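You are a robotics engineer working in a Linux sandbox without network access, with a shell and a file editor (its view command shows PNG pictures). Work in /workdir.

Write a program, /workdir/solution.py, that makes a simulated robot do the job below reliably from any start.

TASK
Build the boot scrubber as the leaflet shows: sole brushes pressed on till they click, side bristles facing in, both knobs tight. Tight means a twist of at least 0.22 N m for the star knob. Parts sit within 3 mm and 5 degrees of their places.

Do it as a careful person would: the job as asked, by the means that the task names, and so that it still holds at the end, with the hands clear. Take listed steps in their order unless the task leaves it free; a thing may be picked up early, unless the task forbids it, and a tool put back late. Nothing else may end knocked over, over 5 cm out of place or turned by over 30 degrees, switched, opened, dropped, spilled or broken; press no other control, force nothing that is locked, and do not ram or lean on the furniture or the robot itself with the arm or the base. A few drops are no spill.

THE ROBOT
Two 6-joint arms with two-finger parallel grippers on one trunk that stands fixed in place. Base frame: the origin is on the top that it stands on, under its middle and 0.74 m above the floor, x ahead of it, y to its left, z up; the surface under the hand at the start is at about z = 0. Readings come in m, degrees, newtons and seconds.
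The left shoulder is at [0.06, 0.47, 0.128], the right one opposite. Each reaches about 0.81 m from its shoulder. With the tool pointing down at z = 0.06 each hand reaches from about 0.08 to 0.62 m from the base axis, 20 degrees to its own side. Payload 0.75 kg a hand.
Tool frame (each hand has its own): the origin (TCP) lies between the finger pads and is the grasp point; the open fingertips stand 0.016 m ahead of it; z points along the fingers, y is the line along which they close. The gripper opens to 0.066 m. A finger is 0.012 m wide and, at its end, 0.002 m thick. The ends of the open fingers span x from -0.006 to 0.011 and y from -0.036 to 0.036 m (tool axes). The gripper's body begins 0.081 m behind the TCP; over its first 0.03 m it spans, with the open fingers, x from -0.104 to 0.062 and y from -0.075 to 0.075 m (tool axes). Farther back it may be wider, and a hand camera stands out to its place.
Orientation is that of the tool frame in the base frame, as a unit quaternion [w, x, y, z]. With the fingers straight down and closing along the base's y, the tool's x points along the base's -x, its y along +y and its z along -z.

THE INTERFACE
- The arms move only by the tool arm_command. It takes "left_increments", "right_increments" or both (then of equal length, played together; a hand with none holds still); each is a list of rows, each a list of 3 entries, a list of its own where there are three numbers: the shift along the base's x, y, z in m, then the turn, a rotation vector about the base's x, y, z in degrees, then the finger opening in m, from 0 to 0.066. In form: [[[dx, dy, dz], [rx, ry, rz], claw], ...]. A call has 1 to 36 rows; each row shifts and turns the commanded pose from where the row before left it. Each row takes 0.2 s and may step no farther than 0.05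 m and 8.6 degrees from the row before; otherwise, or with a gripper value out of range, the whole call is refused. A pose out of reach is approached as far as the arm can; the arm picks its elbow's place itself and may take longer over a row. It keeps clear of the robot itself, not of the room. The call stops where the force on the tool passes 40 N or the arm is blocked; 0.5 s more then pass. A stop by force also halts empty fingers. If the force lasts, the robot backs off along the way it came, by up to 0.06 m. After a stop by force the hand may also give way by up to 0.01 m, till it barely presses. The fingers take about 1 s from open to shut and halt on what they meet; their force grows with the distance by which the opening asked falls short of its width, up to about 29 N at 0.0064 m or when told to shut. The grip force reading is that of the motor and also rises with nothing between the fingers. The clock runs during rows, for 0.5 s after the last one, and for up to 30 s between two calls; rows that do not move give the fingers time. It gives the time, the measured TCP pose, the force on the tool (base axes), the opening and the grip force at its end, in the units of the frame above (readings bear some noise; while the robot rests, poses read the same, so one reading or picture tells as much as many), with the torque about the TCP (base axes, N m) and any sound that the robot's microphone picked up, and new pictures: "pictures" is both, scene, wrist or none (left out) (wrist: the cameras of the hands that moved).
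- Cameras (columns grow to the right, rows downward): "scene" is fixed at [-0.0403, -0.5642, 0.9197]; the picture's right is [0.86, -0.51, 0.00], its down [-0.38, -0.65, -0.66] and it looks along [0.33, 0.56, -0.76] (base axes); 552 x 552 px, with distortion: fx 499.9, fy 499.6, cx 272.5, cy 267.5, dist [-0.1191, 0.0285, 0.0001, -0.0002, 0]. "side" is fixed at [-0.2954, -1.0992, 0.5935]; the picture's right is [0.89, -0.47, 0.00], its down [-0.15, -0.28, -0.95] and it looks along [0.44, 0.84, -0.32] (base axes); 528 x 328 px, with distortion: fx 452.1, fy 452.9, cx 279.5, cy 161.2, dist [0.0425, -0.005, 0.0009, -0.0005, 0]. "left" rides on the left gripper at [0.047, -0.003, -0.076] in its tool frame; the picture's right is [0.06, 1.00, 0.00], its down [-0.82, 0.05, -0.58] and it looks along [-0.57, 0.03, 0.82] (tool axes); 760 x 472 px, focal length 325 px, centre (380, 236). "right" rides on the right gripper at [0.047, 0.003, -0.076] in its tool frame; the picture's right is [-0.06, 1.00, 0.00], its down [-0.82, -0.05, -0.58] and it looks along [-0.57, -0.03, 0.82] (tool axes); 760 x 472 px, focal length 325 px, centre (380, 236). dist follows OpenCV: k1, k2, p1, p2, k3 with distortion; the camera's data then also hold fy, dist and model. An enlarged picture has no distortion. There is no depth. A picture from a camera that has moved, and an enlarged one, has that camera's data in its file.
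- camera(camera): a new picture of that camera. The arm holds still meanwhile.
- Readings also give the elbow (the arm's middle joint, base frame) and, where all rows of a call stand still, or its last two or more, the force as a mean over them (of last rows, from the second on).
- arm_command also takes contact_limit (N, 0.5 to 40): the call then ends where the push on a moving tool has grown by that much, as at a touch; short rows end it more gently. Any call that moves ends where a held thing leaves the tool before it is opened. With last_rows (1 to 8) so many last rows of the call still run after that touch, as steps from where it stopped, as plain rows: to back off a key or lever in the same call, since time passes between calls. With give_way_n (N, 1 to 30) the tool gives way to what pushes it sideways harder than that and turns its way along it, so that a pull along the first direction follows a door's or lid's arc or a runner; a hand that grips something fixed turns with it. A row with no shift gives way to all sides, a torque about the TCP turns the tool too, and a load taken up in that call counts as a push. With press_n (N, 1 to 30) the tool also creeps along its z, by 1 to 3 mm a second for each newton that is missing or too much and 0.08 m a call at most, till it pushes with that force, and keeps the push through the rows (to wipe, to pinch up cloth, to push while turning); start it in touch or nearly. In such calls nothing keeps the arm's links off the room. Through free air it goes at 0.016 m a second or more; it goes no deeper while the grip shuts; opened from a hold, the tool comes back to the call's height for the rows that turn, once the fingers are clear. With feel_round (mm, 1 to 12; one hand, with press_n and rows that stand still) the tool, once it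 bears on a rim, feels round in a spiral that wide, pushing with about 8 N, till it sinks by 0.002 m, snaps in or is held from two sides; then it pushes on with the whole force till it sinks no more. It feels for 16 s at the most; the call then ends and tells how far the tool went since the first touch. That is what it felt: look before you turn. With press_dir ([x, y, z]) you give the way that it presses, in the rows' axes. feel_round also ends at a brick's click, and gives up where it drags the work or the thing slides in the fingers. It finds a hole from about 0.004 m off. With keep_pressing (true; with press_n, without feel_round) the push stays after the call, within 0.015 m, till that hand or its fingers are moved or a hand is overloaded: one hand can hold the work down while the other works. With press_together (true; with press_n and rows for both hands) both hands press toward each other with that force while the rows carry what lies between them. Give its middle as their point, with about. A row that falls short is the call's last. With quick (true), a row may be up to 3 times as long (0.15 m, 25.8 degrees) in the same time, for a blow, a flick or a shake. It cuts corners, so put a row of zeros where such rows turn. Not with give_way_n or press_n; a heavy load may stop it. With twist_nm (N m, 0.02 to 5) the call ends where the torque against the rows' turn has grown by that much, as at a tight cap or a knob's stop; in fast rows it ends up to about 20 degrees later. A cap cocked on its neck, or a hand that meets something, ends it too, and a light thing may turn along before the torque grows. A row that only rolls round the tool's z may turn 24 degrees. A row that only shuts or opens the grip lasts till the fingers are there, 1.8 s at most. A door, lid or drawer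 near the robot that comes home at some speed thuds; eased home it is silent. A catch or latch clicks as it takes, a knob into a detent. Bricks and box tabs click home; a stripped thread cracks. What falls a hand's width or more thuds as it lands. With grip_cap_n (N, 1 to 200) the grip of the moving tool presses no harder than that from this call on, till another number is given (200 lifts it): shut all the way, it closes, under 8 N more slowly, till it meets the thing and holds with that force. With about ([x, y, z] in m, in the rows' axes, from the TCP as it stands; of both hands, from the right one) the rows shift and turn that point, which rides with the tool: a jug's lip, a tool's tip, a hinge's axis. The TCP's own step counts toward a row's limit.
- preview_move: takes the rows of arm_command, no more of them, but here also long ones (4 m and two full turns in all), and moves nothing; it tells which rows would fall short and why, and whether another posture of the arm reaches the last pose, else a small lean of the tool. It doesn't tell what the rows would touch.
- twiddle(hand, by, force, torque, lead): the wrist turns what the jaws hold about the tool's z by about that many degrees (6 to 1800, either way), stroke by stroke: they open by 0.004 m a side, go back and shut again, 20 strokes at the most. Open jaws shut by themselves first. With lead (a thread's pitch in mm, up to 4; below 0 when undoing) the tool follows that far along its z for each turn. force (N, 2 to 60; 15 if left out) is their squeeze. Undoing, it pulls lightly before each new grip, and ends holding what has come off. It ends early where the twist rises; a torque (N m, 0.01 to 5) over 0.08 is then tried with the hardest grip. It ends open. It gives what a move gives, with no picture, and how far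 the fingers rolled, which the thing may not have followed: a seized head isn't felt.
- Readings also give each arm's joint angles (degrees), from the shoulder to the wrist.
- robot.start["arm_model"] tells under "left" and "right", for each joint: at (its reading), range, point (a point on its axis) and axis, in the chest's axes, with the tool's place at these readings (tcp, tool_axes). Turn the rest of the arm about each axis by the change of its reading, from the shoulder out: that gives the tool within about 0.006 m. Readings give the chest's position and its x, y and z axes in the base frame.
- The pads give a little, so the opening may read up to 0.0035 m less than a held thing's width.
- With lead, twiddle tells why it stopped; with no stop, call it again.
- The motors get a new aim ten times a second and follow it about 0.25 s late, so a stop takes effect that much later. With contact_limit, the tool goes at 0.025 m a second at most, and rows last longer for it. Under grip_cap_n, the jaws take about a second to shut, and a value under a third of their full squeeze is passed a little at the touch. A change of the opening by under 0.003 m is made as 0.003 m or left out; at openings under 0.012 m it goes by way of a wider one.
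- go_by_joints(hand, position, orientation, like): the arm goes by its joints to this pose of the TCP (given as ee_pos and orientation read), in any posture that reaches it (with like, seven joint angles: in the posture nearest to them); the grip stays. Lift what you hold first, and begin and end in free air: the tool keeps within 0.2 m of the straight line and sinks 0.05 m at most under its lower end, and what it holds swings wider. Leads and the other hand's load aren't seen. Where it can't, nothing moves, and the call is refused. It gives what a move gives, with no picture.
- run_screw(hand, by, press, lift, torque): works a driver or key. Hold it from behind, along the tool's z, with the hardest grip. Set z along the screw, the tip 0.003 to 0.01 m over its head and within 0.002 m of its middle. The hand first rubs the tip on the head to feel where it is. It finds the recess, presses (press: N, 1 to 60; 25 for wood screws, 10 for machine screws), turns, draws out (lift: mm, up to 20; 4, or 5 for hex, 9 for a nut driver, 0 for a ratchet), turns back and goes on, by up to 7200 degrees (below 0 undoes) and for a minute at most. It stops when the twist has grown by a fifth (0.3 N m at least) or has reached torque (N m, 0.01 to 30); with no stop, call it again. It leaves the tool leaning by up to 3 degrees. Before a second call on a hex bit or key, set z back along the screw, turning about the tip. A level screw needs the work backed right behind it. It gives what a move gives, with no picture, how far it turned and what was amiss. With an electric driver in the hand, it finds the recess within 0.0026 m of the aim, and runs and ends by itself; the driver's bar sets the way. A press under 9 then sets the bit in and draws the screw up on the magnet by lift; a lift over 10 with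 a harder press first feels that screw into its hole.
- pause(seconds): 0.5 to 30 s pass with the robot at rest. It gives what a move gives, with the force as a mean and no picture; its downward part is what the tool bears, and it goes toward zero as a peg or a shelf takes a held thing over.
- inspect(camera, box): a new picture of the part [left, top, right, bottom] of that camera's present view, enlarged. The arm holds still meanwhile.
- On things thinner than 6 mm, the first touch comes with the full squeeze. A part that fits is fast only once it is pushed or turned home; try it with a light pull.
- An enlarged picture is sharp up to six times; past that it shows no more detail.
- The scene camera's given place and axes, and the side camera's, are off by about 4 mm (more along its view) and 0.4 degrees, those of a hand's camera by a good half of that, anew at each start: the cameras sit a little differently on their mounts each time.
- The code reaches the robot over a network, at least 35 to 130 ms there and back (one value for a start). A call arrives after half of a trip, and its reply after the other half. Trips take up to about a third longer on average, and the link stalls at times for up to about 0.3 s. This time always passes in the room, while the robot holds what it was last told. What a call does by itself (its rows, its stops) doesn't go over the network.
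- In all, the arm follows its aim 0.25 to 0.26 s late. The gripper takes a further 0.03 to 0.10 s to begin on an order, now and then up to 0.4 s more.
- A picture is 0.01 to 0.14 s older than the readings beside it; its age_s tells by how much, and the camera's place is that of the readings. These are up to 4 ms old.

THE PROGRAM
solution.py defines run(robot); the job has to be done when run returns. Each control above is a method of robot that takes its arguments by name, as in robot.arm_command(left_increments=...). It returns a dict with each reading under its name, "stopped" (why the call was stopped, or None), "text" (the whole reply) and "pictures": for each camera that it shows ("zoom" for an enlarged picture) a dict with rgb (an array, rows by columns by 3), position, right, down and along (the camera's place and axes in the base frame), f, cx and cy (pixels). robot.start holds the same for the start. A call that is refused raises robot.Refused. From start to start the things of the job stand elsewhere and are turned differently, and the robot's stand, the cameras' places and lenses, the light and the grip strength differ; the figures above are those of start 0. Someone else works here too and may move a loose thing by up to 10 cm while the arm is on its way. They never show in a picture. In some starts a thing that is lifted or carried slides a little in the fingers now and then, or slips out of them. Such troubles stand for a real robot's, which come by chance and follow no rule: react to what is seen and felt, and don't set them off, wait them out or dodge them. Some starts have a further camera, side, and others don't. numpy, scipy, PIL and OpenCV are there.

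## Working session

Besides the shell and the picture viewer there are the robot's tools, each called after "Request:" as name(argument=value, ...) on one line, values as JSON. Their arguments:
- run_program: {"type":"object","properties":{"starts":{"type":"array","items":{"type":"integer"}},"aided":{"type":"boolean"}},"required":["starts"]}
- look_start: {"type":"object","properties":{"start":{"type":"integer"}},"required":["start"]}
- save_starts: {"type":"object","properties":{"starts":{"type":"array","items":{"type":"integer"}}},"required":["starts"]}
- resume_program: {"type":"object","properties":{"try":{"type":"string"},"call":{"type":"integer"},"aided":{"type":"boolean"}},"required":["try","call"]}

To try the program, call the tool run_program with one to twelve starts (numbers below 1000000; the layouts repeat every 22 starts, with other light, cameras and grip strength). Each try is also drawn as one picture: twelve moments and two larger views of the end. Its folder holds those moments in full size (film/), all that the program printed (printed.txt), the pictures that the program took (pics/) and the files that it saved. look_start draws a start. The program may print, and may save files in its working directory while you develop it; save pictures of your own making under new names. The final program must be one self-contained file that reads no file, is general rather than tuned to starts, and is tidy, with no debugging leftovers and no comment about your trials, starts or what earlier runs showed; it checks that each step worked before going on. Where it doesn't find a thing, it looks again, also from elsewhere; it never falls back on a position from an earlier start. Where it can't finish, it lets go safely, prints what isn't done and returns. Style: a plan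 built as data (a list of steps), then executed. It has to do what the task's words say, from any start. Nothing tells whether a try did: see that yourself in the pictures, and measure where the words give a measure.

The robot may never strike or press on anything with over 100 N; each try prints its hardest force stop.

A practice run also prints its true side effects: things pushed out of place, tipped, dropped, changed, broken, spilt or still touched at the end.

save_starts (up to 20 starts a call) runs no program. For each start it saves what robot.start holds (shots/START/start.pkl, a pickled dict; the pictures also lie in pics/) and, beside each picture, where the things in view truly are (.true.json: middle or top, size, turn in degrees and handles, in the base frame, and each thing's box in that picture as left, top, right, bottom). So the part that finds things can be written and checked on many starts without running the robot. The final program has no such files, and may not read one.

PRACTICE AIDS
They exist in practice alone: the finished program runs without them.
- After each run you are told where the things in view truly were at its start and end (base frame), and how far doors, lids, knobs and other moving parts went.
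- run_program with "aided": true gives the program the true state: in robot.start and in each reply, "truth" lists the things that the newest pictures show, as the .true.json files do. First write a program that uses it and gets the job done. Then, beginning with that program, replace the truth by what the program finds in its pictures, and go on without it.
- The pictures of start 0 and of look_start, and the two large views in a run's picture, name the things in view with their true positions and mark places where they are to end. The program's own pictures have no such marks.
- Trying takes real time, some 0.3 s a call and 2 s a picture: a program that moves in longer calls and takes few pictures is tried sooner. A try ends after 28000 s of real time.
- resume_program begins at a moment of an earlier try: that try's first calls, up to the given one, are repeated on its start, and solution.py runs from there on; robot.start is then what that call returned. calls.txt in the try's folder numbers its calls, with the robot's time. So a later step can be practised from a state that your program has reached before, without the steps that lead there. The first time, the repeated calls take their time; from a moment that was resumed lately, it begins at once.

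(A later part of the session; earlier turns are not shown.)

```bash
cd /workdir; cat src/f_bench.py
```

```text
# ---------------------------------------------------------------- what stands where

CALIBRATION_VIEWS = {
    "left": [(0, 78, 0.30), (80, 80, 0.27), (140, 82, 0.27), (-10, 50, 0.30), (-90, 75, 0.28), (-150, 80, 0.27), (-40, 85, 0.25)],
    "right": [(0, 60, 0.30), (-40, 55, 0.30), (30, 55, 0.30), (-10, 35, 0.33), (60, 60, 0.30), (10, 42, 0.28)]}
TOUR = [("left", (0.24, 0.42)), ("left", (0.48, 0.42)), ("left", (0.42, 0.10)), ("right", (0.20, -0.16)), ("right", (0.40, -0.14))]
PARKED = {"left": shift(0.32, 0.36, 0.28) @ DOWN, "right": shift(0.28, -0.50, 0.32) @ DOWN}


class Thing:
    def __init__(self, kind):
        self.kind, self.place, self.seat, self.views, self.tries = kind, None, None, [], 0

    @property
    def fitted(self):
        return self.seat is not None

    @property
    def middle(self):
        return carry(self.place, self.kind.shape.middle)


def first(options):
    return next((option for option in options if option is not None), None)


def zoom_box(picture, camera, points):
    """The part of a camera's picture that holds these points."""
    matrix = np.array([[picture["f"], 0, picture["cx"]], [0, picture["f"], picture["cy"]], [0, 0, 1]], float)
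    local = carry(inv(camera), points)
    local[:, :2] = np.clip(local[:, :2] / np.maximum(local[:, 2:], 0.01), -1.2, 1.2)
    local[:, 2] = 1
    pixels = cv2.projectPoints(local, np.zeros(3), np.zeros(3), matrix, np.array(picture.get("dist", [0] * 5), float))[0][:, 0]
    size = np.array(picture["rgb"].shape[1::-1])
    half = np.minimum(size * max(1 / 6, (np.ptp(pixels, axis=0) / size).max()), size) / 2
    middle = np.clip((pixels.min(0) + pixels.max(0)) / 2, half, size - half)
    return [int(v) for v in (*(middle - half), *(middle + half))]


def around(point, radius):
    return point + radius * np.vstack([np.eye(3), -np.eye(3)])


class Bench:
    """Keeps track of the things on the table by looking, and moves the arms clear of them."""

    def __init__(self, robot):
        self.robot = robot
        self.arms = {side: Arm(robot, side) for side in ("left", "right")}
        self.left, self.right = self.arms.values()
        self.scene = robot.start["pictures"]["scene"]
        self.scene_camera, self.scene_white = camera_pose(self.scene), table_colour(self.scene["rgb"])
        self.last_overview, self.chance = [], np.random.default_rng(0)
        self.frame, self.board, self.holder = Thing(FRAME), Thing(BOARD), Thing(HOLDER)
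        self.parts = [Thing(kind) for kind in (YELLOW_SOLE, SIDE_BRUSH, SIDE_BRUSH, BLACK_SOLE, BLACK_SOLE, KNOB, KNOB, BAR)]

    def standing(self, but=()):
        return [thing for thing in (self.frame, self.board, self.holder, *self.parts) if thing.place is not None and thing not in but]

    def shapes(self, but=()):
        return [(thing.kind.shape, thing.place) for thing in self.standing(but)]

    # ---- pictures

    def masked(self, view, margin):
        return view.without(self.left.body() + self.right.body() + ROOM[:1], margin)

    def scene_view(self, points):
        box = zoom_box(self.scene, camera_pose(self.scene), points)
        picture = self.robot.inspect(camera="scene", box=box)["pictures"]["zoom"]
        camera = self.scene_camera @ inv(camera_pose(self.scene)) @ camera_pose(picture)
        return self.masked(View(picture, camera, self.scene_white, (0.3, 0.03)), 5)

    def overview(self):
        """The work area in two halves, from the scene camera."""
        xs, (low, high) = WORK_AREA
        self.last_overview = [self.scene_view(np.array([(x, y, 0.03) for x in xs for y in ys])) for ys in ((0.15, high), (low, 0.22))]
        return self.last_overview

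    def hand_view(self, arm, points=None):
        camera = arm.tool @ arm.lens @ arm.mount
        if points is None:
            picture = self.robot.camera(camera=arm.side)["pictures"][arm.side]
        else:
            picture = self.robot.inspect(camera=arm.side, box=zoom_box(arm.optics, camera, points))["pictures"]["zoom"]
        margin = int((4 if arm.sightings else 14) * picture["f"] / arm.optics["f"])
        return self.masked(View(picture, camera, arm.white, (0.5, 0.12)), margin)

    def viewpoint(self, arm, target, azimuth, elevation, distance, spin=0):
        """Joint angles from which the hand's camera sees the target above the fingertips; None if there are none."""
        sight = (turn(Z, azimuth) @ turn(Y, elevation))[:3, 0]
        tool = turn(sight, spin) @ turn(Z, azimuth) @ turn(Y, elevation + 16 - 90) @ DOWN
        tool[:3, 3] = target - distance * sight - tool[:3, :3] @ arm.lens[:3, 3]
        return arm.reach(tool)

    def try_travel(self, arm, q):
        """Takes the open hand to a posture if it is safe there and on the way."""
        arm.get_in_step()
        way = self.route(arm, q, WIDE, 12) if q is not None and self.clearance(arm, q, WIDE) > 0.02 else None
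        if way:
            arm.claw = WIDE
            arm.run(way)
        return bool(way)

    def look(self, arm, target, distance, azimuths, elevation=62):
        """Views of a point from the hand's camera, as nearly in these directions as the arm can."""
        views, azimuths = [], list(azimuths)
        self.make_room(arm)
        while azimuths:
            options = [(q, azimuth, 2 * abs(aside) + 5 * abs(higher) + 1000 * farther + 40 * arm.strain(q))
                       for azimuth in azimuths for aside in (0, -25, 25, -55, 55) for higher in (0, 12, -12, 24)
                       for farther in (0, 0.06) for spin in range(0, 360, 45) if elevation + higher <= 90
                       for q in [self.viewpoint(arm, target, azimuth + aside, elevation + higher, distance + farther, spin)]
                       if q is not None]
            options.sort(key=lambda option: option[2] + np.abs(option[0] - arm.joints).max() / 2)
            reached = first(azimuth for q, azimuth, _ in options[:150] if self.try_travel(arm, q))
            if reached is None:
                break
            azimuths.remove(reached)
            views.append(self.hand_view(arm))
        return views

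    def tour(self):
        views = []
        for side, (x, y) in TOUR:
            arm, point = self.arms[side], np.array([x, y, 0.02])
            views += self.look(arm, point, 0.3, [heading(point - arm.linkage.shoulder)], 72)
        self.park(self.right)
        return views

    # ---- finding things

    def hunt(self, kind, views, area, but=(), tries=3):
        """The likeliest pose of a thing of this kind within the area, other than those known; None if there is none."""
        known = [thing for thing in self.standing(but) if thing.kind.paint == kind.paint or kind.paint == WOOD]
        fresh = [view.without([(thing.kind.shape, thing.place) for thing in known], 2) for view in views]
        step = max(kind.shape.radius / 10, 0.005)
        spots, level = grid(*area, step), kind.rests[0][0] @ pose(kind.key) @ at(z=4)
        signs = [pick(v.paints[kind.paint] * (1 - v.blind), v.project(spots + level[:3, 3]), cv2.BORDER_CONSTANT) for v in fresh]
        spots = spots[(np.max(signs, axis=0) > 0.6) & np.all([solid.gap(spots) > 0 for solid in ROOM[0][0].solids], axis=0)]
        if not len(spots):
            return None
        others, found = self.shapes(but), []
        for rest, period in kind.rests:
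            poses = [turn(Z, yaw) @ at(z=4 if kind.fitting else 0) @ rest for yaw in range(0, period, 12)]
            scores = cover(kind.shape, poses, spots, fresh, kind.halo)
            for _ in range(tries):
                k, i = np.unravel_index(scores.argmax(), scores.shape)
                if scores[k, i] <= 0:
                    break
                guess = sharpen(kind.shape, pose(spots[i]) @ poses[k], fresh, step, kind.halo)
                reaches = (25, 10, 5, 2.5) if kind is BOARD else (10, 5, 2.5, 1.2)
                fit = Fit(kind.shape, guess, views, kind.doubt(guess), others, reaches, guess @ inv(rest))
                share, seen = agreement(kind.shape, fit.place, fresh, kind.paint, others)
                hole, hole_seen = agreement(kind.shape, fit.place, fresh, HOLE, others)
                afloat = max(0, abs(carry(fit.place, kind.shape.corners)[:, 2].min() / MM - 4) - 7)
                afloat += max(0, np.degrees(np.arccos(min(1, fit.place[2, :3] @ rest[2, :3]))) - 7)
                area = cover(kind.shape, [fit.place], np.zeros((1, 3)), fresh)[0, 0] / kind.shape.radius ** 2 / max(seen, 1)
                note("  cand", kind.name, period, fit.place, fit.quality, share, seen, area, hole, hole_seen, afloat)  #D
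                if fit.quality > 0.35 and share > 0.65 and seen > 0.4:
                    merit = 2.5 * fit.quality + share + min(seen, 1) + area / 2 + (hole - 0.5) * min(hole_seen, 1) / 2 - afloat / 15
                    found.append((merit, fit.place))
                alike = np.abs((np.arange(len(poses)) - k) * 12 % period - period / 2) > period / 2 - 40
                scores[np.ix_(alike, np.linalg.norm(spots - spots[i], axis=1) < 0.04)] = 0
        return max(found, key=lambda f: f[0])[1] if found else None

    def seek(self, thing, views, area=WORK_AREA):
        """Looks for a thing in these views and notes where it is."""
        place = None
        if thing.kind is BAR and not thing.fitted:
            both = self.hunt(HELD_BAR, views, area, (thing, self.holder), 6)
            if both is not None:
                self.holder.place, place = both, both @ at(z=8)
        thing.place = self.hunt(thing.kind, views, area, (thing,)) if place is None and thing.kind is not BAR else place
        note("seek", thing.kind.name, thing.place)  #D
        return thing.place is not None

    def take_stock(self, views):
        """Forgets the loose parts that aren't where they were, and looks for all that are missing."""
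        for thing in self.parts:
            if thing.place is not None and not thing.fitted:
                shown = self.holder if thing.kind is BAR and self.holder.place is not None else thing
                share, seen = agreement(shown.kind.shape, shown.place, views, shown.kind.paint, self.shapes((thing, shown)))
                if seen > 0.3 and share < 0.6:
                    thing.place = None
        for thing in (*self.parts[:-1], self.board, self.parts[-1]):
            if thing.place is None:
                self.seek(thing, views, (WORK_AREA[0], (self.frame.place[1, 3] + 0.1, WORK_AREA[1][1])) if thing is self.board else WORK_AREA)

    def sight_frame(self, arm):
        """Takes the frame in the hand's camera as one more sighting for the calibration."""
        view, guess = self.hand_view(arm), self.frame.place
        view.slack = (0.01, 0.001)
        for step in (0.012,) if arm.sightings else (0.03, 0.012):
            guess = sharpen(FRAME.shape, guess, [view], step)
        fit = Fit(FRAME.shape, guess, [view], (20, 5), reaches=(20, 10, 5, 2.5))
        note("sight", arm.side, fit.quality, offset(fit.place, self.frame.place) * 1000)  #D
        if fit.quality > 0.5:
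            weight = np.linalg.cholesky(np.linalg.inv(fit.covariance + np.diag(spread(0.4, 0.15) ** 2))).T
            arm.sightings.append((arm.q, arm.reading @ arm.lens, inv(view.camera) @ fit.place, weight))
            self.frame.place = calibrate(list(self.arms.values()), self.frame.place)

    def get_bearings(self):
        """Finds the frame, calibrates both arms and the scene camera on it, and finds the parts."""
        if not self.seek(self.frame, self.overview()) and not self.seek(self.frame, self.tour()):
            raise Setback("the frame wasn't found")
        found = self.frame.place
        for arm in self.arms.values():
            arm.sightings = []
        for arm in (self.right, self.left):
            middle = self.frame.place[:3, 3]
            for azimuth, elevation, distance in CALIBRATION_VIEWS[arm.side]:
                if self.try_travel(arm, self.viewpoint(arm, middle, heading(middle - arm.linkage.shoulder) + azimuth, elevation, distance)):
                    self.sight_frame(arm)
            if len(arm.sightings) < 3:
                raise Setback(f"the {arm.side} hand's camera didn't show the frame")
            arm.measure_play()
            self.park(arm)
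        view = self.scene_view(carry(self.frame.place, FRAME.shape.corners))
        still = Fit(FRAME.shape, found, [view], FRAME.doubt(found))
        note("still", still.quality, e6(still.place, found))  #D
        if still.quality < 0.3 or apart(still.place, found)[0] > 0.008:
            raise Setback("the frame has moved")
        view.slack = (0.01, 0.001)
        seen = Fit(FRAME.shape, sharpen(FRAME.shape, self.frame.place, [view], 0.012), [view], (10, 0.6))
        fit = Fit(FRAME.shape, self.frame.place, [view.seen_from(self.frame.place @ inv(seen.place) @ view.camera, (6, 0.4))],
                  (0.01, 0.001), reaches=(2.5, 1.2))
        note("scene", seen.quality, fit.quality, offset(fit.cameras[0], view.camera) * 1000)  #D
        if fit.quality > 0.4:
            self.scene_camera = fit.cameras[0] @ inv(view.camera) @ self.scene_camera
        self.take_stock(self.tour() + self.overview())

    # ---- moving about

    def clearance(self, arm, q, opening, but=(), load=None):
        """The least gap between the arm in this posture, with its load, and all else."""
        body = arm.body(q, opening)
        if load is not None:
            body.append((load[0].kind.shape, body[3][1] @ load[1]))
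            but = (*but, load[0])
        links, rest = (np.vstack([carry(place, shape.probes) for shape, place in part]) for part in (body[1:3], body[3:]))
        other = self.right if arm is self.left else self.left
        points = np.vstack([links, rest])
        return min([shape.gap(place, points) for shape, place in ROOM + self.shapes(but) + other.body()] +
                   [shape.gap(place, rest) for shape, place in body[:2]])

    def route(self, arm, q, opening, effort):
        """A way to a posture that keeps clear of everything, found within so many tries; None if none is."""
        start, hub = arm.joints, arm.reach(PARKED[arm.side])

        def gap(posture):
            return self.clearance(arm, posture, max(opening, arm.opening), load=arm.load)

        ends = [(arm.linkage.tool(posture), gap(posture) - MM) for posture in (start, q)]

        def safe(posture):
            tool = arm.linkage.tool(posture)
            return gap(posture) > min(0.015, *(least + 0.1 * apart(tool, end)[0] for end, least in ends))

        @functools.cache
        def clear(i, j):
            way = [stops[i], *arm.sweep(stops[i], stops[j])]
            postures = [posture for a, b in itertools.pairwise(way) for posture in ((a + b) / 2, b)]
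            return all(safe(posture) for posture in self.chance.permutation(postures))

        def above(tool, height):
            inward = unit((arm.linkage.shoulder - tool[:3, 3]) * (1, 1, 0))
            return first(arm.reach(pose(height * Z + back * inward) @ tool) for back in (0, 0.04, 0.08))

        stops = [start, q]
        if clear(0, 1):
            return arm.sweep(start, q)
        blends = self.chance.dirichlet((0.6, 0.6, 0.6), effort) @ [start, q, hub] + self.chance.normal(0, 10, (effort, 6))
        spare = [hub, *(above(end, height) for end, _ in ends for height in (0.03, 0.07, 0.12)), *np.clip(blends, EASY_LOW, EASY_HIGH)]
        stops += [posture for posture in spare if posture is not None and safe(posture)]
        lengths = np.abs(np.array(stops)[:, None] - stops) @ (1, 1, 1, 0.5, 0.5, 0.2) + 20
        for _ in range(effort):
            path, after = [0], dijkstra(lengths, indices=1, return_predecessors=True)[1]
            while path[-1] not in (1, -9999):
                path.append(after[path[-1]])
            if path[-1] != 1:
                break
            blocked = first(leg for leg in itertools.pairwise(path) if not clear(*leg))
            if blocked is None:
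                note("route", len(path), _)  #D
                return [posture for i, j in itertools.pairwise(path) for posture in arm.sweep(stops[i], stops[j])]
            lengths[blocked] = lengths[blocked[::-1]] = np.inf
        return None

    def travel(self, arm, q, opening=None):
        arm.get_in_step()
        opening = arm.claw if opening is None else opening
        way = None if q is None else self.route(arm, q, opening, 20) or self.route(arm, q, opening, 120)
        if way is None:
            note("noway", arm.side, arm.joints, q); keep(self, q=q)  #D
            raise Setback("there is no clear way")
        arm.claw = opening
        arm.run(way)

    def park(self, arm):
        if apart(arm.tool, PARKED[arm.side])[0] > 0.03:
            self.travel(arm, arm.reach(PARKED[arm.side]))

    def make_room(self, arm):
        self.park(self.right if arm is self.left else self.left)
```

```bash
cd /workdir; cat src/g_work.py
```

```text
# ---------------------------------------------------------------- picking up and setting down

LIFT, CELL, STEEPEST = 0.06, 0.005, -0.45
IN_HAND_DOUBT = (4, 0.5, 1), (0.5, 4, 0.5)


class Move:
    """An arm, a grip (the tool's pose in the thing's axes), the openings for taking and letting go, and where the thing goes."""

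    def __init__(self, arm, grip_pose, width, taking, leaving, target):
        self.arm, self.grip, self.width, self.taking, self.leaving, self.target = arm, grip_pose, width, taking, leaving, target


def raised(place, height):
    return pose(height * Z) @ place


class Handler(Bench):
    """Finds, picks up, turns and sets down the loose parts."""

    def stance(self, arm, tool, thing, rise):
        """The cost of working at this pose of the tool, with room to back off and to rise; None if out of reach."""
        if tool[2, 2] > STEEPEST:
            return None
        postures = []
        for place in (tool, tool @ thing.kind.back_off, raised(tool, rise)):
            postures.append(arm.reach(place))
            if postures[-1] is None or np.abs(postures[-1] - postures[0]).max() > 45:
                return None
        return 2 * max(arm.strain(q) for q in postures) + abs(postures[0][3]) / 60

    def leeway(self, arm, tool, thing, openings, rise):
        """The first of these openings that is clear of all else at this pose, and a cost for a close shave; None if none is."""
        for place in (tool @ thing.kind.back_off, raised(tool, rise)):
            if self.clearance(arm, arm.reach(place), openings[-1], (thing,)) < 0.006:
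                return None
        gaps = []
        for k, opening in enumerate(openings):
            gaps.append((min(0.008, self.clearance(arm, arm.reach(tool), opening, (thing,))) - k * MM, k))
            if gaps[-1][0] >= 0.004:
                break
        gap, k = max(gaps)
        return (openings[k], (0.008 - gap) / 0.003) if gap + k * MM > 0.0015 else None

    def plan(self, thing, place, grips, targets, rise, accept=lambda target: True, lift=LIFT):
        """The cheapest move of a thing from a pose to one of the (target, cost) pairs; None if there is none."""
        picks = [(grips[index][2] + at_pick, arm, index) for arm in self.arms.values() for index in range(len(grips))
                 for at_pick in [self.stance(arm, place @ grips[index][0], thing, lift)] if at_pick is not None]
        accepted = functools.cache(lambda k: accept(targets[k][0]))
        best, limit, least = None, np.inf, min(extra for _, extra in targets)
        for at_pick, arm, index in sorted(picks, key=lambda option: option[0]):
            grip_pose, width, _ = grips[index]
            openings = [min(WIDE, width + spare) for spare in (0.022, 0.015, 0.009)]
            taking = at_pick + least < limit and self.leeway(arm, place @ grip_pose, thing, openings, lift)
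            if not taking:
                continue
            posture = arm.reach(place @ grip_pose)
            options = [(at_pick + taking[1] + extra + at_target + np.abs(arm.reach(target @ grip_pose) - posture).max() / 200, k)
                       for k, (target, extra) in enumerate(targets)
                       for at_target in [self.stance(arm, target @ grip_pose, thing, rise)] if at_target is not None]
            for cost, k in sorted(options):
                target = targets[k][0]
                leaving = cost < limit and self.leeway(arm, target @ grip_pose, thing, [width + 0.011, width + 0.007], rise)
                if leaving and cost + leaving[1] < limit + 0.5 and accepted(k):
                    best, limit = Move(arm, grip_pose, width, taking[0], leaving[0], target), cost + leaving[1] - 0.5
        if rise == 0.04 or sys._getframe(1).f_code.co_name != "leads_on": note("plan", thing.kind.name, len(picks), *([round(limit, 1), best.arm.side, fmt(best.grip), fmt(best.target), best.taking, best.leaving] if best else []))  #D
        return best

    def levels(self):
        """The flat tops that things can stand on: the pose of each, its half sizes and its paint."""
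        levels = [(np.eye(4), (1, 1), STEEL), (self.frame.place @ at(z=PLATE_TOP), (0.127, 0.102), GREEN)]
        if self.board.place is not None:
            levels.append((self.board.place @ at(z=BOARD_TOP), (0.082, 0.117), WOOD))
        if sum(part.fitted for part in self.parts if part.kind in (YELLOW_SOLE, BLACK_SOLE)) == 3:
            levels.append((self.frame.place @ at(0, ROW_Y, PLATE_TOP + SOLE_TOP), (0.064, 0.072), None))
        return levels

    def ground(self, thing):
        """Measures a thing anew as standing on the level under it, if it was seen within a few mm of that or below."""
        kind = thing.kind
        heights = np.sort(carry(thing.place, kind.shape.corners)[:, 2])
        level = max(place[2, 3] for place, half, _ in self.levels() if (np.abs(carry(inv(place), thing.middle)[:2]) < half).all())
        flat = heights[3] - heights[0] < 0.003
        if heights[0] < (level + 0.0045 if flat else 0):
            guess = raised(thing.place, level - heights[:4].mean() if flat else -heights[0])
            thing.place = Fit(kind.shape, guess, thing.views, kind.doubt(guess, 0.2), self.shapes((thing,)), (5, 2.5, 1.2)).place
        note("ground", level, heights[:4] * 1000, thing.place)  #D

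    def level_places(self, thing, views):
        """For each level that things can be set on: its height, and maps of where it is and of the room above it."""
        cells = grid(*WORK_AREA, CELL)
        size = len(np.unique(cells[:, 1])), len(np.unique(cells[:, 0]))
        shapes = self.shapes((thing,)) + ROOM[:2] + [arm.body()[0] for arm in self.arms.values()]
        for place, half, paint in self.levels():
            height = place[2, 3]
            points = cells + height * Z
            ground, right, seen = (np.abs(carry(inv(place), points)[:, :2]) < half).all(1), 0, 0
            for view in views if paint is not None else ():
                eye, pixels = view.camera[:3, 3], view.project(points)
                shown = view.shows(pixels) & (cast(self.shapes(), eye, points + 0.003 * Z - eye)[0] > 1)
                right, seen = right + shown * pick(view.paints[paint], pixels), seen + shown
            free = np.pad(np.ones(np.subtract(size, 2), np.uint8), 1)
            for corners in (carry(where, solid.corners) for shape, where in shapes for solid in shape.solids):
                if corners[:, 2].max() > height + 0.004 and corners[:, 2].min() < height + 0.07:
                    cv2.fillConvexPoly(free, cv2.convexHull(np.int32(((corners - cells[0])[:, :2] / CELL).round())), 0)
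            ground = cv2.medianBlur(np.float32(ground & (right >= 0.5 * seen)).reshape(size), 3)
            yield height, ground, cv2.distanceTransform(free, cv2.DIST_L2, 5) * CELL

    def free_places(self, thing, rests, levels):
        """Poses in which a thing could be set down, each with a cost, the cheapest first."""
        spots, found = grid(*WORK_AREA, 3 * CELL), []
        for (height, ground, room), yaw in itertools.product(levels, range(0, 360, 15)):
            for rest in rests:
                place = turn(Z, yaw) @ rest
                low, high = (extreme(carry(rest, thing.kind.shape.corners), axis=0) for extreme in (np.min, np.max))
                outline = np.array([(x, y, 0) for x in np.linspace(low[0], high[0], 5) for y in np.linspace(low[1], high[1], 9)])
                middle = outline.mean(0)
                whole, core = (((spots - spots[0])[:, None] + carry(turn(Z, yaw), middle + (outline - middle) * scale))[..., :2] / CELL
                               for scale in (1, 0.8))
                gaps = pick(room, whole, cv2.BORDER_CONSTANT).min(1)
                good = np.flatnonzero((pick(ground, core, cv2.BORDER_CONSTANT).min(1) > 0.5) & (gaps > 0.009))
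                costs = 0.03 / gaps[good] + np.linalg.norm(spots[good] - thing.middle, axis=1) + self.chance.random(len(good))
                found += [(pose(spots[i] + height * Z) @ place, cost) for i, cost in zip(good, costs)]
        return sorted(found, key=lambda option: option[1])

    def plan_stage(self, thing, goals, rise):
        """A move that sets a thing down where, and in a way that, it is nearer to being fitted; None if there is none."""
        kind, levels = thing.kind, list(self.level_places(thing, thing.views + self.last_overview))

        def leads_on(target):
            place = kind.settled(target)
            if any(place[2, :3] @ (rest @ twin)[2, :3] > 0.99 for rest in kind.stages[0] for twin in kind.twins):
                return self.plan(thing, place, kind.fitting, goals, rise) is not None
            return self.plan(thing, place, kind.grips, [(place, 0)], 0) is not None

        as_it_lies = [kind.lying(pose(rotation=thing.place[:3, :3]))]
        for stage, grips in [*((stage, kind.grips) for stage in kind.stages), (as_it_lies, kind.grips + kind.leaning)]:
            grips = [g for g in grips if any(self.stance(arm, thing.place @ g[0], thing, LIFT) is not None for arm in self.arms.values())]
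            steepness = [min([(rest @ g[0])[2, 2] for g in grips], default=0) for rest in stage]
            rests = [stage[k] for k in np.argsort(steepness) if steepness[k] < STEEPEST]
            for start in range(0, len(rests), 3):
                places = self.free_places(thing, rests[start:start + 3], levels)
                note("stage", len(rests), len(places))  #D
                for count in (150, 600):
                    batch = places[:count // 3] + places[count // 3::len(places) // count + 1]
                    move = batch and self.plan(thing, thing.place, grips, batch, 0.04, leads_on)
                    if move:
                        return move
        return None

    def set_down(self, move):
        arm, (thing, hold) = move.arm, move.arm.load
        tool = move.target @ inv(hold)
        self.travel(arm, arm.reach(raised(tool, 0.04)))
        self.check_grip(move)
        arm.close_in(tool, -Z, (20, 9))
        for height in (2, -2, -5):
            arm.close_in(tool, -Z, (height,), free=False)
            note("set", height, e6(arm.tool, tool), arm.force)  #D
            if offset(arm.tool, tool)[2] > (height + 2.5) * MM:
                break
        arm.relax()
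        self.let_go(move)
        thing.place = thing.kind.settled(thing.place)

    def nearest_arm(self, thing):
        return min(self.arms.values(), key=lambda arm: np.linalg.norm(thing.middle - arm.linkage.shoulder) - 0.05 * (arm is self.left))

    def look_round(self, thing, arm, elevation=62):
        """Views of a thing from two opposite sides."""
        if thing.kind is KNOB:
            distance, across = 0.2, heading(thing.middle - arm.linkage.shoulder) + 90
        else:
            distance, across = 0.27, heading(thing.place[:3, 0 if thing.kind is BAR else 1]) + 90
        return self.look(arm, thing.middle, distance, (across, across + 180), elevation)

    def still_perched(self, thing):
        """Whether a thing that was left on the frame or on another part is still there; measures it anew if so."""
        shape, others = thing.kind.shape, self.shapes((thing,))
        on_frame = (np.abs(carry(inv(self.frame.place), thing.middle)[:2]) < FRAME.shape.box[1][:2]).all()
        if not on_frame or (thing.kind is not BAR and carry(thing.place, shape.corners)[:, 2].min() < 0.015):
            return False
        fit = Fit(shape, sharpen(shape, thing.place, thing.views, 0.008), thing.views, (5, 5), others)
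        note("perched", fit.quality, fit.place)  #D
        thing.place = fit.place
        return fit.quality > 0.4 and agreement(shape, fit.place, thing.views, thing.kind.paint, others)[0] > 0.6

    def examine(self, thing):
        """Looks closely at a thing, and all round if it isn't where it was."""
        for attempt in range(3):
            if thing.place is None:
                self.take_stock(self.overview() + (self.tour() if attempt else []))
            if thing.place is not None:
                middle, thing.views = thing.middle, self.look_round(thing, self.nearest_arm(thing))
                area = [(v - 0.05, v + 0.05) for v in middle[:2]]
                found = thing.views and (self.still_perched(thing) or self.seek(thing, thing.views, area))
                snap(thing.kind.name[:5], thing.views, [(thing.kind.shape, thing.place)] if found else [], middle)  #D
                if found:
                    return self.ground(thing)
                thing.place = None
        raise Setback(f"the {thing.kind.name} wasn't found")

    def grasp(self, thing, move):
        """Checks from just above that the thing is still there, and grips it."""
        arm, kind = move.arm, thing.kind
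        self.make_room(arm)
        self.travel(arm, arm.reach(thing.place @ move.grip @ kind.back_off), WIDE)
        views = [self.hand_view(arm)] + [view.seen_from(view.camera, (1.5, 0.3)) for view in thing.views]
        fit = Fit(kind.shape, thing.place, views, kind.doubt(thing.place, 0.3), self.shapes((thing,)), (6, 3, 1.5))
        note("pre", fit.place, fit.qualities, e6(fit.place, thing.place))  #D
        snap("pre", views[:1], [(kind.shape, fit.place)])  #D
        if fit.qualities[0] < 0.3:
            thing.place = None
            raise Setback(f"the {kind.name} has moved")
        thing.place, tool = fit.place, fit.place @ move.grip
        arm.claw = move.taking
        arm.close_in(tool, tool[:3, 2], kind.back_off[2, 3] / MM * np.array([-0.73, -0.53]))
        arm.close_in(tool, tool[:3, 2], (0,), free=False, contact_limit=20)
        miss = offset(inv(tool) @ arm.tool, np.eye(4))
        note("at grip", miss * 1000, arm.force)  #D
        if np.linalg.norm(miss[:3]) > 0.006:
            raise Setback(f"the fingers didn't get round the {kind.name}")
        arm.fingers(0)
        note("shut", arm.opening, move.width, arm.force, e6(arm.tool, tool))  #D
        return inv(move.grip @ shift(miss[0], 0, miss[2]))

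    def take(self, thing, move):
        arm = move.arm
        arm.load = thing, self.grasp(thing, move)
        self.last_move, move.source = move, thing.place
        self.check_grip(move)
        arm.go(raised(arm.tool, LIFT), 0.012)
        thing.place = None
        note("lifted", arm.opening, arm.force)  #D
        self.check_grip(move)

    @staticmethod
    def check_grip(move):
        if not max(0.0008, move.width - 0.009) < move.arm.opening < move.width + 0.005:
            raise Setback("the part isn't held as it should be")

    @staticmethod
    def let_go(move):
        arm, (thing, hold) = move.arm, move.arm.load
        thing.place, arm.load = arm.tool @ hold, None
        arm.fingers(move.leaving)
        note("let go", thing.place, arm.force, arm.sounds)  #D
        arm.go(arm.tool @ thing.kind.back_off, 0.01)

    def check_frame(self):
        """Makes sure by the scene camera where the frame is, and with it what is fitted to it."""
        view = self.scene_view(carry(self.frame.place, FRAME.shape.corners))
        fit = Fit(FRAME.shape, self.frame.place, [view], ((5, 5, 0.1), (0.05, 0.05, 2)), self.shapes((self.frame,)))
        note("frame", fit.quality, e6(fit.place, self.frame.place))  #D
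        if fit.quality > 0.4:
            self.frame.place = fit.place
        else:
            was = self.frame.place
            if not self.seek(self.frame, self.overview()):
                self.frame.place = was
                raise Setback("the frame wasn't found")
        for thing in self.parts:
            if thing.fitted:
                thing.place = self.frame.place @ thing.seat

    def measure(self, thing, guess, views, doubt, axes, more=()):
        """Fits the frame and a part near it to views by a hand and one by the scene camera, all as the first view has them.

        more: further views of the frame alone, from nearly the same posture as the first.
        """
        shape, others = thing.kind.shape, self.shapes((self.frame, thing))
        views = [*views, self.scene_view(np.vstack([carry(self.frame.place, FRAME.shape.corners), carry(guess, shape.corners)]))]
        bare = [view.without([(shape, guess)], 6).seen_from(view.camera, (2, 0.2) if k else (0.01, 0.001)) for k, view in enumerate(views)]
        frame = Fit(FRAME.shape, self.frame.place, bare + [view.seen_from(view.camera, (0.3, 0.05)) for view in more],
                    ((3, 3, 1), (0.3, 0.3, 1)), others, (6, 3, 1.5))
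        views = [view.seen_from(frame.cameras[k], (0.3, 0.01) if k else (0.5, 0.05)) for k, view in enumerate(views)]
        part = Fit(shape, guess, views, doubt, others + [(FRAME.shape, frame.place)], axes=axes)
        note("measure", frame.qualities, e6(frame.place, self.frame.place), part.qualities, e6(inv(axes) @ part.place, inv(axes) @ guess))  #D
        snap("hover", [v.seen_from(c) for v, c in zip(views, part.cameras)], [(shape, part.place), (FRAME.shape, frame.place)])  #D
        if frame.quality < 0.3:
            raise Setback("the frame has moved")
        return frame, part

    def line_up(self, move, seat, rise):
        """Holds the part over its seat, measures it and the frame there, and gives the tool's pose that seats it."""
        arm, (thing, hold) = move.arm, move.arm.load
        self.check_frame()
        hover, more = raised(self.frame.place @ seat, rise) @ inv(hold), []
        higher = first(q for height in (0.07, 0.04) for q in [arm.reach(raised(hover, height))]
                       if q is not None and self.clearance(arm, q, arm.opening, load=arm.load) > 0.012)
        if higher is not None:
            self.travel(arm, higher)
            more = [self.hand_view(arm).without([(thing.kind.shape, arm.tool @ hold)], 6)]
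        self.travel(arm, arm.reach(hover))
        self.check_grip(move)
        frame, part = self.measure(thing, arm.tool @ hold, [self.hand_view(arm)], IN_HAND_DOUBT, arm.tool, more)
        arm.load = thing, inv(arm.tool) @ part.place
        return frame.place @ seat @ inv(arm.load[1])
```

```bash
cd /workdir; cat src/h_job.py; cat tmp/ed.py; cat tmp/dev.py
```

```text
# ---------------------------------------------------------------- fitting the parts

TIGHT_ENOUGH, STROKE, KNOB_OPENING = 0.38, 240, 0.054


class Fitter(Handler):
    """Brings each part to its seat on the frame and makes it fast."""

    def __init__(self, robot):
        super().__init__(robot)
        self.placed, self.last_move = {}, None

    def fetch(self, thing, seat, step):
        """Picks a part up in a grip that suits its seat, setting it down on the way as often as that takes."""
        for _ in range(5):
            self.examine(thing)
            goals = [(self.frame.place @ seat @ twin, 0) for twin in thing.kind.twins]
            move = self.plan(thing, thing.place, thing.kind.fitting, goals, step.rise * MM)
            if move:
                self.take(thing, move)
                return move
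            move = self.plan_stage(thing, goals, step.rise * MM)
            if not move:
                break
            self.take(thing, move)
            self.set_down(move)
        raise Setback(f"there is no way to get hold of the {thing.kind.name}")

    # ---- ways of joining; tool is the pose of the tool that seats the held part

    @staticmethod
    def height(arm, tool):
        return offset(arm.tool, tool)[2] / MM

    def engage(self, arm, tool, meet):
        """Whether the held part could be started on its pins, stud or slots, which it meets so many mm above its seat."""
        arm.close_in(tool, -Z, meet + np.array([18, 10, 4]))
        note("over", e6(arm.tool, tool))  #D
        arm.sounds.clear()
        arm.close_in(tool, -Z, (meet - 7,), free=False)
        note("lower", meet - 7, e6(arm.tool, tool), arm.force, arm.opening)  #D
        if self.height(arm, tool) > meet - 3.5:
            arm.press(7, [STILL] * 3, feel_round=4)
            note("felt", e6(arm.tool, tool), arm.force, arm.opening)  #D
        return self.height(arm, tool) < meet - 3.5 and np.linalg.norm(offset(arm.tool, tool)[:2]) < 0.006

    def click_home(self, arm, tool):
        if self.height(arm, tool) > 2:
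            arm.close_in(tool, -Z, (0,), free=False)
        for force in (16, 30, 30, 30):
            if "snap" not in arm.sounds:
                arm.press(force, give_way_n=2)
                note("press", force, e6(arm.tool, tool), arm.force, arm.sounds)  #D
        arm.press(1, give_way_n=1)
        note("eased", e6(arm.tool, tool), arm.force, arm.sounds)  #D
        return "snap" in arm.sounds

    def slide_home(self, arm, tool):
        """Pushes the part down gently, rocking it about the upright and then about its thin axis where it sticks."""
        heights = [self.height(arm, tool)]
        for force, rock in ((6, 0), (6, 0), (8, 0.7), (8, 1.3), (12, 1.3)):
            rows = [np.r_[0, 0, 0, np.radians(rock * way) * Z] for way in (1, 1, 1, -1, -1, -1, -1, -1, -1, 1, 1, 1)]
            arm.press(force, rows + [STILL] * 6, give_way_n=2)
            heights.append(self.height(arm, tool))
            note("slid", force, rock, e6(arm.tool, tool), arm.force, arm.opening)  #D
            if heights[-1] < 2.5 and heights[-2] - heights[-1] < 0.5:
                break
        arm.press(1, give_way_n=1)
        note("eased", e6(arm.tool, tool), arm.force, arm.sounds)  #D
        return heights[-1] < 3.5

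    def roll_range(self, arm, knob):
        """How far the wrist may be wound back and forth from where it is, as two of its readings."""
        ends = []
        for way in (-10, 10):
            end = arm.wound
            while abs(end + way) < 168 and self.clearance(
                    arm, arm.joints + ROLL * (end + way - arm.wound) * arm.linkage.mirror, KNOB_OPENING, (knob,)) > 0.006:
                end += way
            ends.append(end)
        return ends

    def start_thread(self, arm, tool):
        room = self.roll_range(arm, arm.load[0])[1] - arm.wound
        arm.roll(min(room, STROKE), twist_nm=0.15)
        note("started", room, e6(arm.tool, tool), arm.force, arm.twist)  #D
        arm.press(1, give_way_n=1)
        return True

    def regrip(self, move, posture, degrees):
        """Lets go of the knob, winds the wrist back by whole lobes, and grips it again."""
        arm, middle = move.arm, move.arm.linkage.tool(posture)
        arm.centre_on(posture)
        arm.fingers(KNOB_OPENING)
        for swings in ((-degrees,), (60, -60), (60, -60)):
            for swing in swings:
                arm.roll(swing)
            arm.lag = np.where(ROLL, arm.lag, arm.lag + 0.8 * (arm.aim - arm.q - arm.lag))
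            note("back", e6(arm.tool, middle)[:3])  #D
            if apart(arm.tool, middle)[0] < 0.0035:
                break
            arm.centre_on(posture)
        arm.fingers(0)
        self.check_grip(move)

    def tighten(self, knob):
        """Turns a knob stroke by stroke till it meets its seat, and on in small steps till the twist is enough."""
        move = self.plan(knob, knob.place, KNOB.fitting, [(knob.place, 0)], 0, lift=0)
        if not move:
            raise Setback("there is no way to get hold of the star knob")
        arm = move.arm
        self.grasp(knob, move)
        self.check_grip(move)
        keep(self, arm=arm.side)  #D
        middle, (least, most), idle = knob.place @ move.grip, self.roll_range(arm, knob), []
        middle[2, 3] = (self.frame.place @ STUD_ENDS[0] @ move.grip)[2, 3] + 0.002
        posture = arm.linkage.joints(middle, arm.joints)
        note("range", least, most, arm.wound)  #D
        for _ in range(int(3600 / np.clip(most - least - 60, 60, STROKE))):
            met = arm.roll(min(most - arm.wound, STROKE), twist_nm=0.12)["stopped"]
            note("stroke", arm.wound, e6(arm.tool, middle)[:3], arm.force, arm.twist, arm.opening, met and met[:30])  #D
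            if not met:
                idle.append(arm.twist)
            enough = TIGHT_ENOUGH + np.clip(np.median(idle or [0.05]), 0, 0.15)
            for _ in range(12 if met else 0):
                if arm.twist < enough and arm.wound < most:
                    arm.roll(3)
                    note("nip", arm.wound, arm.twist, arm.sounds)  #D
            if arm.twist >= enough:
                arm.fingers(KNOB_OPENING)
                arm.go(arm.tool @ KNOB.back_off, 0.01)
                knob.place = pose(knob.place[:3, 3], (arm.tool @ inv(move.grip))[:3, :3])
                return
            self.regrip(move, posture, min(STROKE, (arm.wound - least) // 60 * 60))
        raise Setback("the star knob didn't get tight")

    # ---- steps

    def put_on(self, step):
        """Fetches a part, joins it to a free seat and lets go of it."""
        self.take_stock(self.overview())
        seats = [seat for seat in step.seats if all(apart(seat, part.seat)[0] > 0.02 for part in self.placed.values())]
        seat = max(seats, key=lambda seat: np.linalg.norm((self.frame.place @ seat)[:3, 3] - self.right.linkage.shoulder))
        spot = (self.frame.place @ seat)[:2, 3]

        def rank(part):
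            if part.place is None:
                return 3 * part.tries + 2
            return -99 if np.linalg.norm(part.place[:2, 3] - spot) < 0.015 else 3 * part.tries - part.place[2, 2]

        thing = min((part for part in self.parts if part.kind is step.kind and not part.fitted), key=rank)
        thing.tries += 1
        move = self.fetch(thing, seat, step)
        seat = min((seat @ twin for twin in thing.kind.twins), key=lambda seat: apart(self.frame.place @ seat, move.target)[1])
        keep(self, seat=seat, step=PLAN.index(step))  #D
        self.join(move, seat, step)

    def join(self, move, seat, step):
        arm, thing = move.arm, move.arm.load[0]
        for _ in range(5):
            try:
                tool = self.line_up(move, seat, step.rise * MM)
                if self.engage(arm, tool, step.meet) and step.join(self, arm, tool):
                    self.placed[step], thing.seat = thing, seat
                    return self.let_go(move)
            except Setback as trouble:
                note("trouble", trouble)  #D
                if thing.fitted:
                    raise
            self.check_grip(move)
            sunk = (self.frame.place @ seat)[2, 3] + (step.meet + 12) * MM - (arm.tool @ arm.load[1])[2, 3]
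            arm.go(raised(arm.tool, max(sunk, 0)), 0.008)
        raise Setback(f"the {thing.kind.name} wouldn't go on")

    def check_seat(self, step, highest):
        """Looks whether a step's part sits in its place, so many mm above it at the most; if not, it counts as loose."""
        thing, arm = self.placed[step], self.last_move.arm
        seat = min(step.seats, key=lambda seat: apart(seat, thing.seat)[0])
        thing.place = self.frame.place @ thing.seat if thing.place is None else thing.place
        thing.views = self.look_round(thing, arm, 50)
        self.park(arm)
        frame, part = self.measure(thing, thing.place, thing.views, ((2, 2, 4), (2, 2, 10 if thing.kind is KNOB else 2)), self.frame.place)
        found = inv(frame.place) @ part.place
        miss = min((offset(found, seat @ twin) for twin in thing.kind.twins), key=lambda miss: np.linalg.norm(miss[3:]))
        askew = np.degrees(np.linalg.norm(miss[3:5 if thing.kind is KNOB else 6]))
        note("SEAT", thing.kind.name, part.quality, miss * np.repeat([1000, 57.3], 3))  #D
        thing.place, thing.seat = self.frame.place @ found, found
        if part.quality < 0.25 or np.linalg.norm(miss[:2]) > 0.004 or miss[2] > highest * MM or askew > 5 + highest / 2:
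            del self.placed[step]
            thing.seat = None
            raise Setback(f"the {thing.kind.name} isn't in its place")

    def carry_out(self, step):
        self.check_frame()
        if step not in self.placed:
            self.put_on(step)
        if step.kind is KNOB:
            self.check_seat(step, 10)
            self.tighten(self.placed[step])
        self.check_seat(step, 3)

    def recover(self):
        """Puts back what is still held, and gets the hands clear."""
        for arm in self.arms.values():
            if arm.load:
                move = self.last_move
                try:
                    self.check_grip(move)
                    move.target, move.leaving = move.source, move.taking
                    self.set_down(move)
                except Setback:
                    if arm.load:
                        arm.load[0].place, arm.load = None, None
            if apart(arm.tool, PARKED[arm.side])[0] > 0.03:
                arm.fingers(max(arm.claw, arm.opening + 0.012))
                backs = (arm.linkage.joints(arm.tool @ shift(z=-back), arm.joints) for back in (0.05, 0.025, 0))
                arm.follow(arm.sweep(arm.joints, first(backs)))
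                self.park(arm)

    def persist(self, action, *arguments):
        """Whether an action could be brought off within a few tries."""
        for _ in range(5):
            try:
                action(*arguments)
                return True
            except (Setback, self.robot.Refused) as trouble:
                note("SETBACK", trouble)  #D
                print("Setback:", trouble)
            try:
                self.recover()
            except (Setback, self.robot.Refused) as trouble:
                note("SETBACK in recover", trouble)  #D
                print("Setback:", trouble)
        return False


# ---------------------------------------------------------------- the plan

class Step:
    """One part to fit. meet: its height over its seat, in mm, where it first touches; rise: where it is lined up."""

    def __init__(self, what, kind, seats, join, meet, rise):
        self.what, self.kind, self.seats, self.join, self.meet, self.rise = what, kind, seats, join, meet, rise


OUTER_PINS = [at(s * PIN_GAP, ROW_Y, PLATE_TOP) for s in (-1, 1)]
FACING_IN = [at(s * STUD_X, ROW_Y, PEDESTAL_TOP + SIDE_HALF) @ turn(Z, 90 + 90 * s) for s in (-1, 1)]
STUD_ENDS = [at(s * STUD_X, ROW_Y, PEDESTAL_TOP + 2 * SIDE_HALF) for s in (-1, 1)]
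PLAN = [
    Step("yellow sole brush on the middle pins", YELLOW_SOLE, [at(0, ROW_Y, PLATE_TOP)], Fitter.click_home, 12, 63),
    Step("first black sole brush on outer pins", BLACK_SOLE, OUTER_PINS, Fitter.click_home, 12, 63),
    Step("second black sole brush on outer pins", BLACK_SOLE, OUTER_PINS, Fitter.click_home, 12, 63),
    Step("mud bar in its slots", BAR, [at(0, SLOT_Y, PLATE_TOP)], Fitter.slide_home, 34.5, 60),
    Step("first side brush on its stud", SIDE_BRUSH, FACING_IN, Fitter.slide_home, 62.7, 88),
    Step("second side brush on its stud", SIDE_BRUSH, FACING_IN, Fitter.slide_home, 62.7, 88),
    Step("first star knob tight", KNOB, STUD_ENDS, Fitter.start_thread, 13, 36),
    Step("second star knob tight", KNOB, STUD_ENDS, Fitter.start_thread, 13, 36),
]


def run(robot):
    fitter, to_do = Fitter(robot), list(PLAN)
    if fitter.persist(fitter.get_bearings):
        while to_do and fitter.persist(fitter.carry_out, to_do[0]):
            print("Done:", to_do.pop(0).what)
    for step in to_do:
        print("Not done:", step.what)
V='/workdir/src/b_vision.py'; P='/workdir/src/c_parts.py'; K='/workdir/src/d_kin.py'; A='/workdir/src/e_arm.py'; B='/workdir/src/f_bench.py'; W='/workdir/src/g_work.py'; J='/workdir/src/h_job.py'
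def sub(f,a,b):
    s=open(f).read(); assert s.count(a)==1,(f,a,s.count(a)); open(f,'w').write(s.replace(a,b))
def span(f,a,b,new):
    """replace from the start of a up to the start of b"""
    s=open(f).read(); assert s.count(a)==1,(f,a,s.count(a)); i=s.index(a); j=s.index(b,i+1) if b else len(s); open(f,'w').write(s[:i]+new+s[j:])
"""dev harness: runs src/* with notes to dbg.txt, records calls"""
import sys,os,time,pickle,traceback; sys.path.insert(0,'/workdir/tmp')
import lib
from lib import *
LOG=open('dbg.txt','w') if '/runs/' in os.getcwd() else sys.stdout
STATE=dict(n=0,t=0,truth={},pics=0)
def fmt(a):
    if isinstance(a,(list,tuple)): return '('+' '.join(map(fmt,a))+')'
    if isinstance(a,np.ndarray) and a.shape==(4,4):
        return '<%.1f %.1f %.1f|y%.1f t%.1f>'%(*(a[:3,3]*1e3),heading(a[:3,1]),np.degrees(np.arccos(np.clip(a[2,2],-1,1))))
    if isinstance(a,np.ndarray): return '['+' '.join('%.2f'%v if abs(v)<10 else '%.1f'%v for v in a.ravel())+']'
    if isinstance(a,(float,np.floating)): return '%.3g'%a
    return str(a)
def note(*a): print('%d:%.0f'%(STATE['n'],STATE['t']),*map(fmt,a),file=LOG,flush=True)
lib.note=note
def e6(a,b): return offset(a,b)*np.r_[[1e3]*3,[57.3]*3]
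lib.e6=e6
def snap(name,views,things,at=None,rad=.1):
    if views and ('/runs/' in os.getcwd() or STATE.get('snap')):
        ims=[draw(v,things) if at is None else crop(v,at,rad if not name.startswith('star') else .04,things,420) for v in views]
        save(('' if '/runs/' in os.getcwd() else '/workdir/tmp/')+'s%03d_%s.jpg'%(STATE['n'],name.replace(' ','')),tile(ims,min(len(views),3)))
lib.snap=snap; lib.fmt=fmt
KINDS={k.name:k for k in vars(lib).values() if isinstance(k,Kind)}
def keep(b,**more):
    """save the bench's knowledge at this call"""
    things=[b.frame,b.board,b.holder,*b.parts]
    d=dict(things=[{k:v for k,v in vars(t).items() if k not in('kind','views')} for t in things],more=more,
           arms=[{**{k:v for k,v in vars(a).items() if k not in('robot','linkage','load','reply')},'load':a.load and (things.index(a.load[0]),a.load[1])} for a in b.arms.values()],
           own={k:v for k,v in vars(b).items() if k not in('robot','arms','left','right','frame','board','holder','parts','last_move','placed')},
           placed={PLAN.index(s):things.index(t) for s,t in b.placed.items()})
    m=getattr(b,'last_move',None); d['move']=m and {**vars(m),'arm':m.arm.side}
    if '/runs/' in os.getcwd(): pickle.dump(d,open('k%03d.pkl'%STATE['n'],'wb'))
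    note('KEPT',*[v for v in more.values() if isinstance(v,int)],*more)
lib.keep=keep
def restore(cls,robot,d,n):
    S=pickle.load(open(f'/workdir/runs/{d}/k{n:03d}.pkl','rb'))
    now=robot.start; robot.start=pickle.load(open('/workdir/shots/0/start.pkl','rb')); b=cls(robot); robot.start=now
    things=[b.frame,b.board,b.holder,*b.parts]; STATE['n']=n
    for t,v in zip(things,S['things']): vars(t).update(v)
    for a,v in zip(b.arms.values(),S['arms']):
        vars(a).update(v); a.load=v['load'] and (things[v['load'][0]],v['load'][1])
    vars(b).update(S['own']); b.placed={PLAN[s]:things[t] for s,t in S.get('placed',{}).items()}
    if S.get('move'):
        b.last_move=m=Move(*[None]*6); vars(m).update(S['move']); m.arm=b.arms[m.arm]
    for a in b.arms.values(): a.absorb(robot.start) if a.side+'_ee_pos' in robot.start else 0
    return b,S['more']
class Rec:
    def __init__(s,robot): s.r=robot; s.start=robot.start; s.Refused=robot.Refused; s.f=open('log.pkl','wb'); s.put(robot.start)
    def put(s,x):
        r=x[2] if isinstance(x,tuple) else x
        pics={k:{**p,'rgb':cv2.imencode('.png',p['rgb'],[16,1])[1]} for k,p in (r.get('pictures') or {}).items()}
        r={**r,'pictures':pics}; pickle.dump((*x[:2],r) if isinstance(x,tuple) else r,s.f); s.f.flush()
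    def __getattr__(s,n):
        f=getattr(s.r,n)
        def g(**kw):
            r=f(**kw); s.put((n,kw,r)); STATE['n']+=1; STATE['t']=r.get('time',STATE['t']); seen(n,kw,r); return r
        return g
def seen(n,kw,r):
    extra=[l for l in r.get('text','').split('\n') if l and not l.startswith(('left','right','chest','time','truth','picture','stops so far'))] if n not in('inspect','camera') else []
    if extra or r.get('stopped'): note('   !',n,r.get('stopped'),' | '.join(extra)[:500],[k for k in r if not k.startswith(('left','right','chest')) and k not in('time','text','stopped','pictures')])
def read_log(d):
    out=[]
    with open(d+'/log.pkl','rb') as f:
        while True:
            try: x=pickle.load(f)
            except EOFError: break
            out.append(x)
    return out
def unpack(r): return {**r,'pictures':{k:{**p,'rgb':cv2.imdecode(p['rgb'],1)} for k,p in r['pictures'].items()}}
class End(BaseException): pass
class Replay:
    class Refused(Exception): pass
    def __init__(s,d,stop=10**9,strict=True): s.log=read_log(d); s.start=unpack(s.log[0]); s.stop=stop; STATE['n']=0
    def __getattr__(s,n):
        def g(**kw):
            STATE['n']+=1
            if STATE['n']>=min(len(s.log),s.stop+1): raise End('end of log')
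            m,k,r=s.log[STATE['n']]
            if m!=n: raise End('diverged at %d: %s vs %s'%(STATE['n'],n,m))
            STATE['t']=r.get('time',STATE['t']); seen(n,kw,r); return unpack(r)
        return g
def guarded(f,robot):
    t0=time.time()
    try: f(Rec(robot))
    except Exception: note(traceback.format_exc()[-700:]); print("CRASH",traceback.format_exc()[-90:])
    note('real',time.time()-t0,'cpu',time.process_time())
# ---- record views and searches for offline regression
REC=dict(f=open('seeks.pkl','wb') if '/runs/' in os.getcwd() else None)
def put(x):
    if REC['f']: pickle.dump(x,REC['f']); REC['f'].flush()
_init=View.__init__
def _vinit(self,picture,camera,white,slack): _init(self,picture,camera,white,slack); self.white=white; self.n=STATE['n']
View.__init__=_vinit
_masked=Bench.masked
def _m(self,view,margin):
    v=_masked(self,view,margin); put(('view',v.n,dict(png=cv2.imencode('.png',v.rgb,[16,1])[1],f=v.f,cx=v.centre[0]+.5,cy=v.centre[1]+.5,camera=v.camera,blind=np.packbits(v.blind>.5),slack=v.slack,white=v.white))); return v
Bench.masked=_m
def allthings(b): return [b.frame,b.board,b.holder,*b.parts]
_seek=Bench.seek
def _s(self,thing,views,*a):
    before=[(t.place,t.seat) for t in allthings(self)]; r=_seek(self,thing,views,*a)
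    put(('seek',STATE['n'],dict(thing=allthings(self).index(thing),views=[v.n for v in views],args=a,before=before,after=thing.place))); return r
Bench.seek=_s
class Seeks:
    def __init__(s,d):
        s.raw={}; s.seeks=[]; s.cache={}
        with open(f'/workdir/runs/{d}/seeks.pkl','rb') as f:
            while True:
                try: k,n,x=pickle.load(f)
                except EOFError: break
                if k=='view': s.raw[n]=x
                else: s.seeks.append({**x,'n':n})
    def view(s,n):
        if n not in s.cache:
            d=s.raw[n]; rgb=cv2.imdecode(d['png'],1); v=View({**d,'rgb':rgb},d['camera'],d['white'],d['slack']); v.n=n
            v.blind=np.unpackbits(d['blind'])[:rgb.size//3].reshape(rgb.shape[:2]).astype(np.float32); s.cache[n]=v
        return s.cache[n]
    def bench(s,k):
        class R: start=pickle.load(open('/workdir/shots/0/start.pkl','rb'))
        b=Fitter(R)
        for t,(p,seat) in zip(allthings(b),k['before']): t.place,t.seat=p,seat
        return b,allthings(b)[k['thing']],[s.view(n) for n in k['views']]
```

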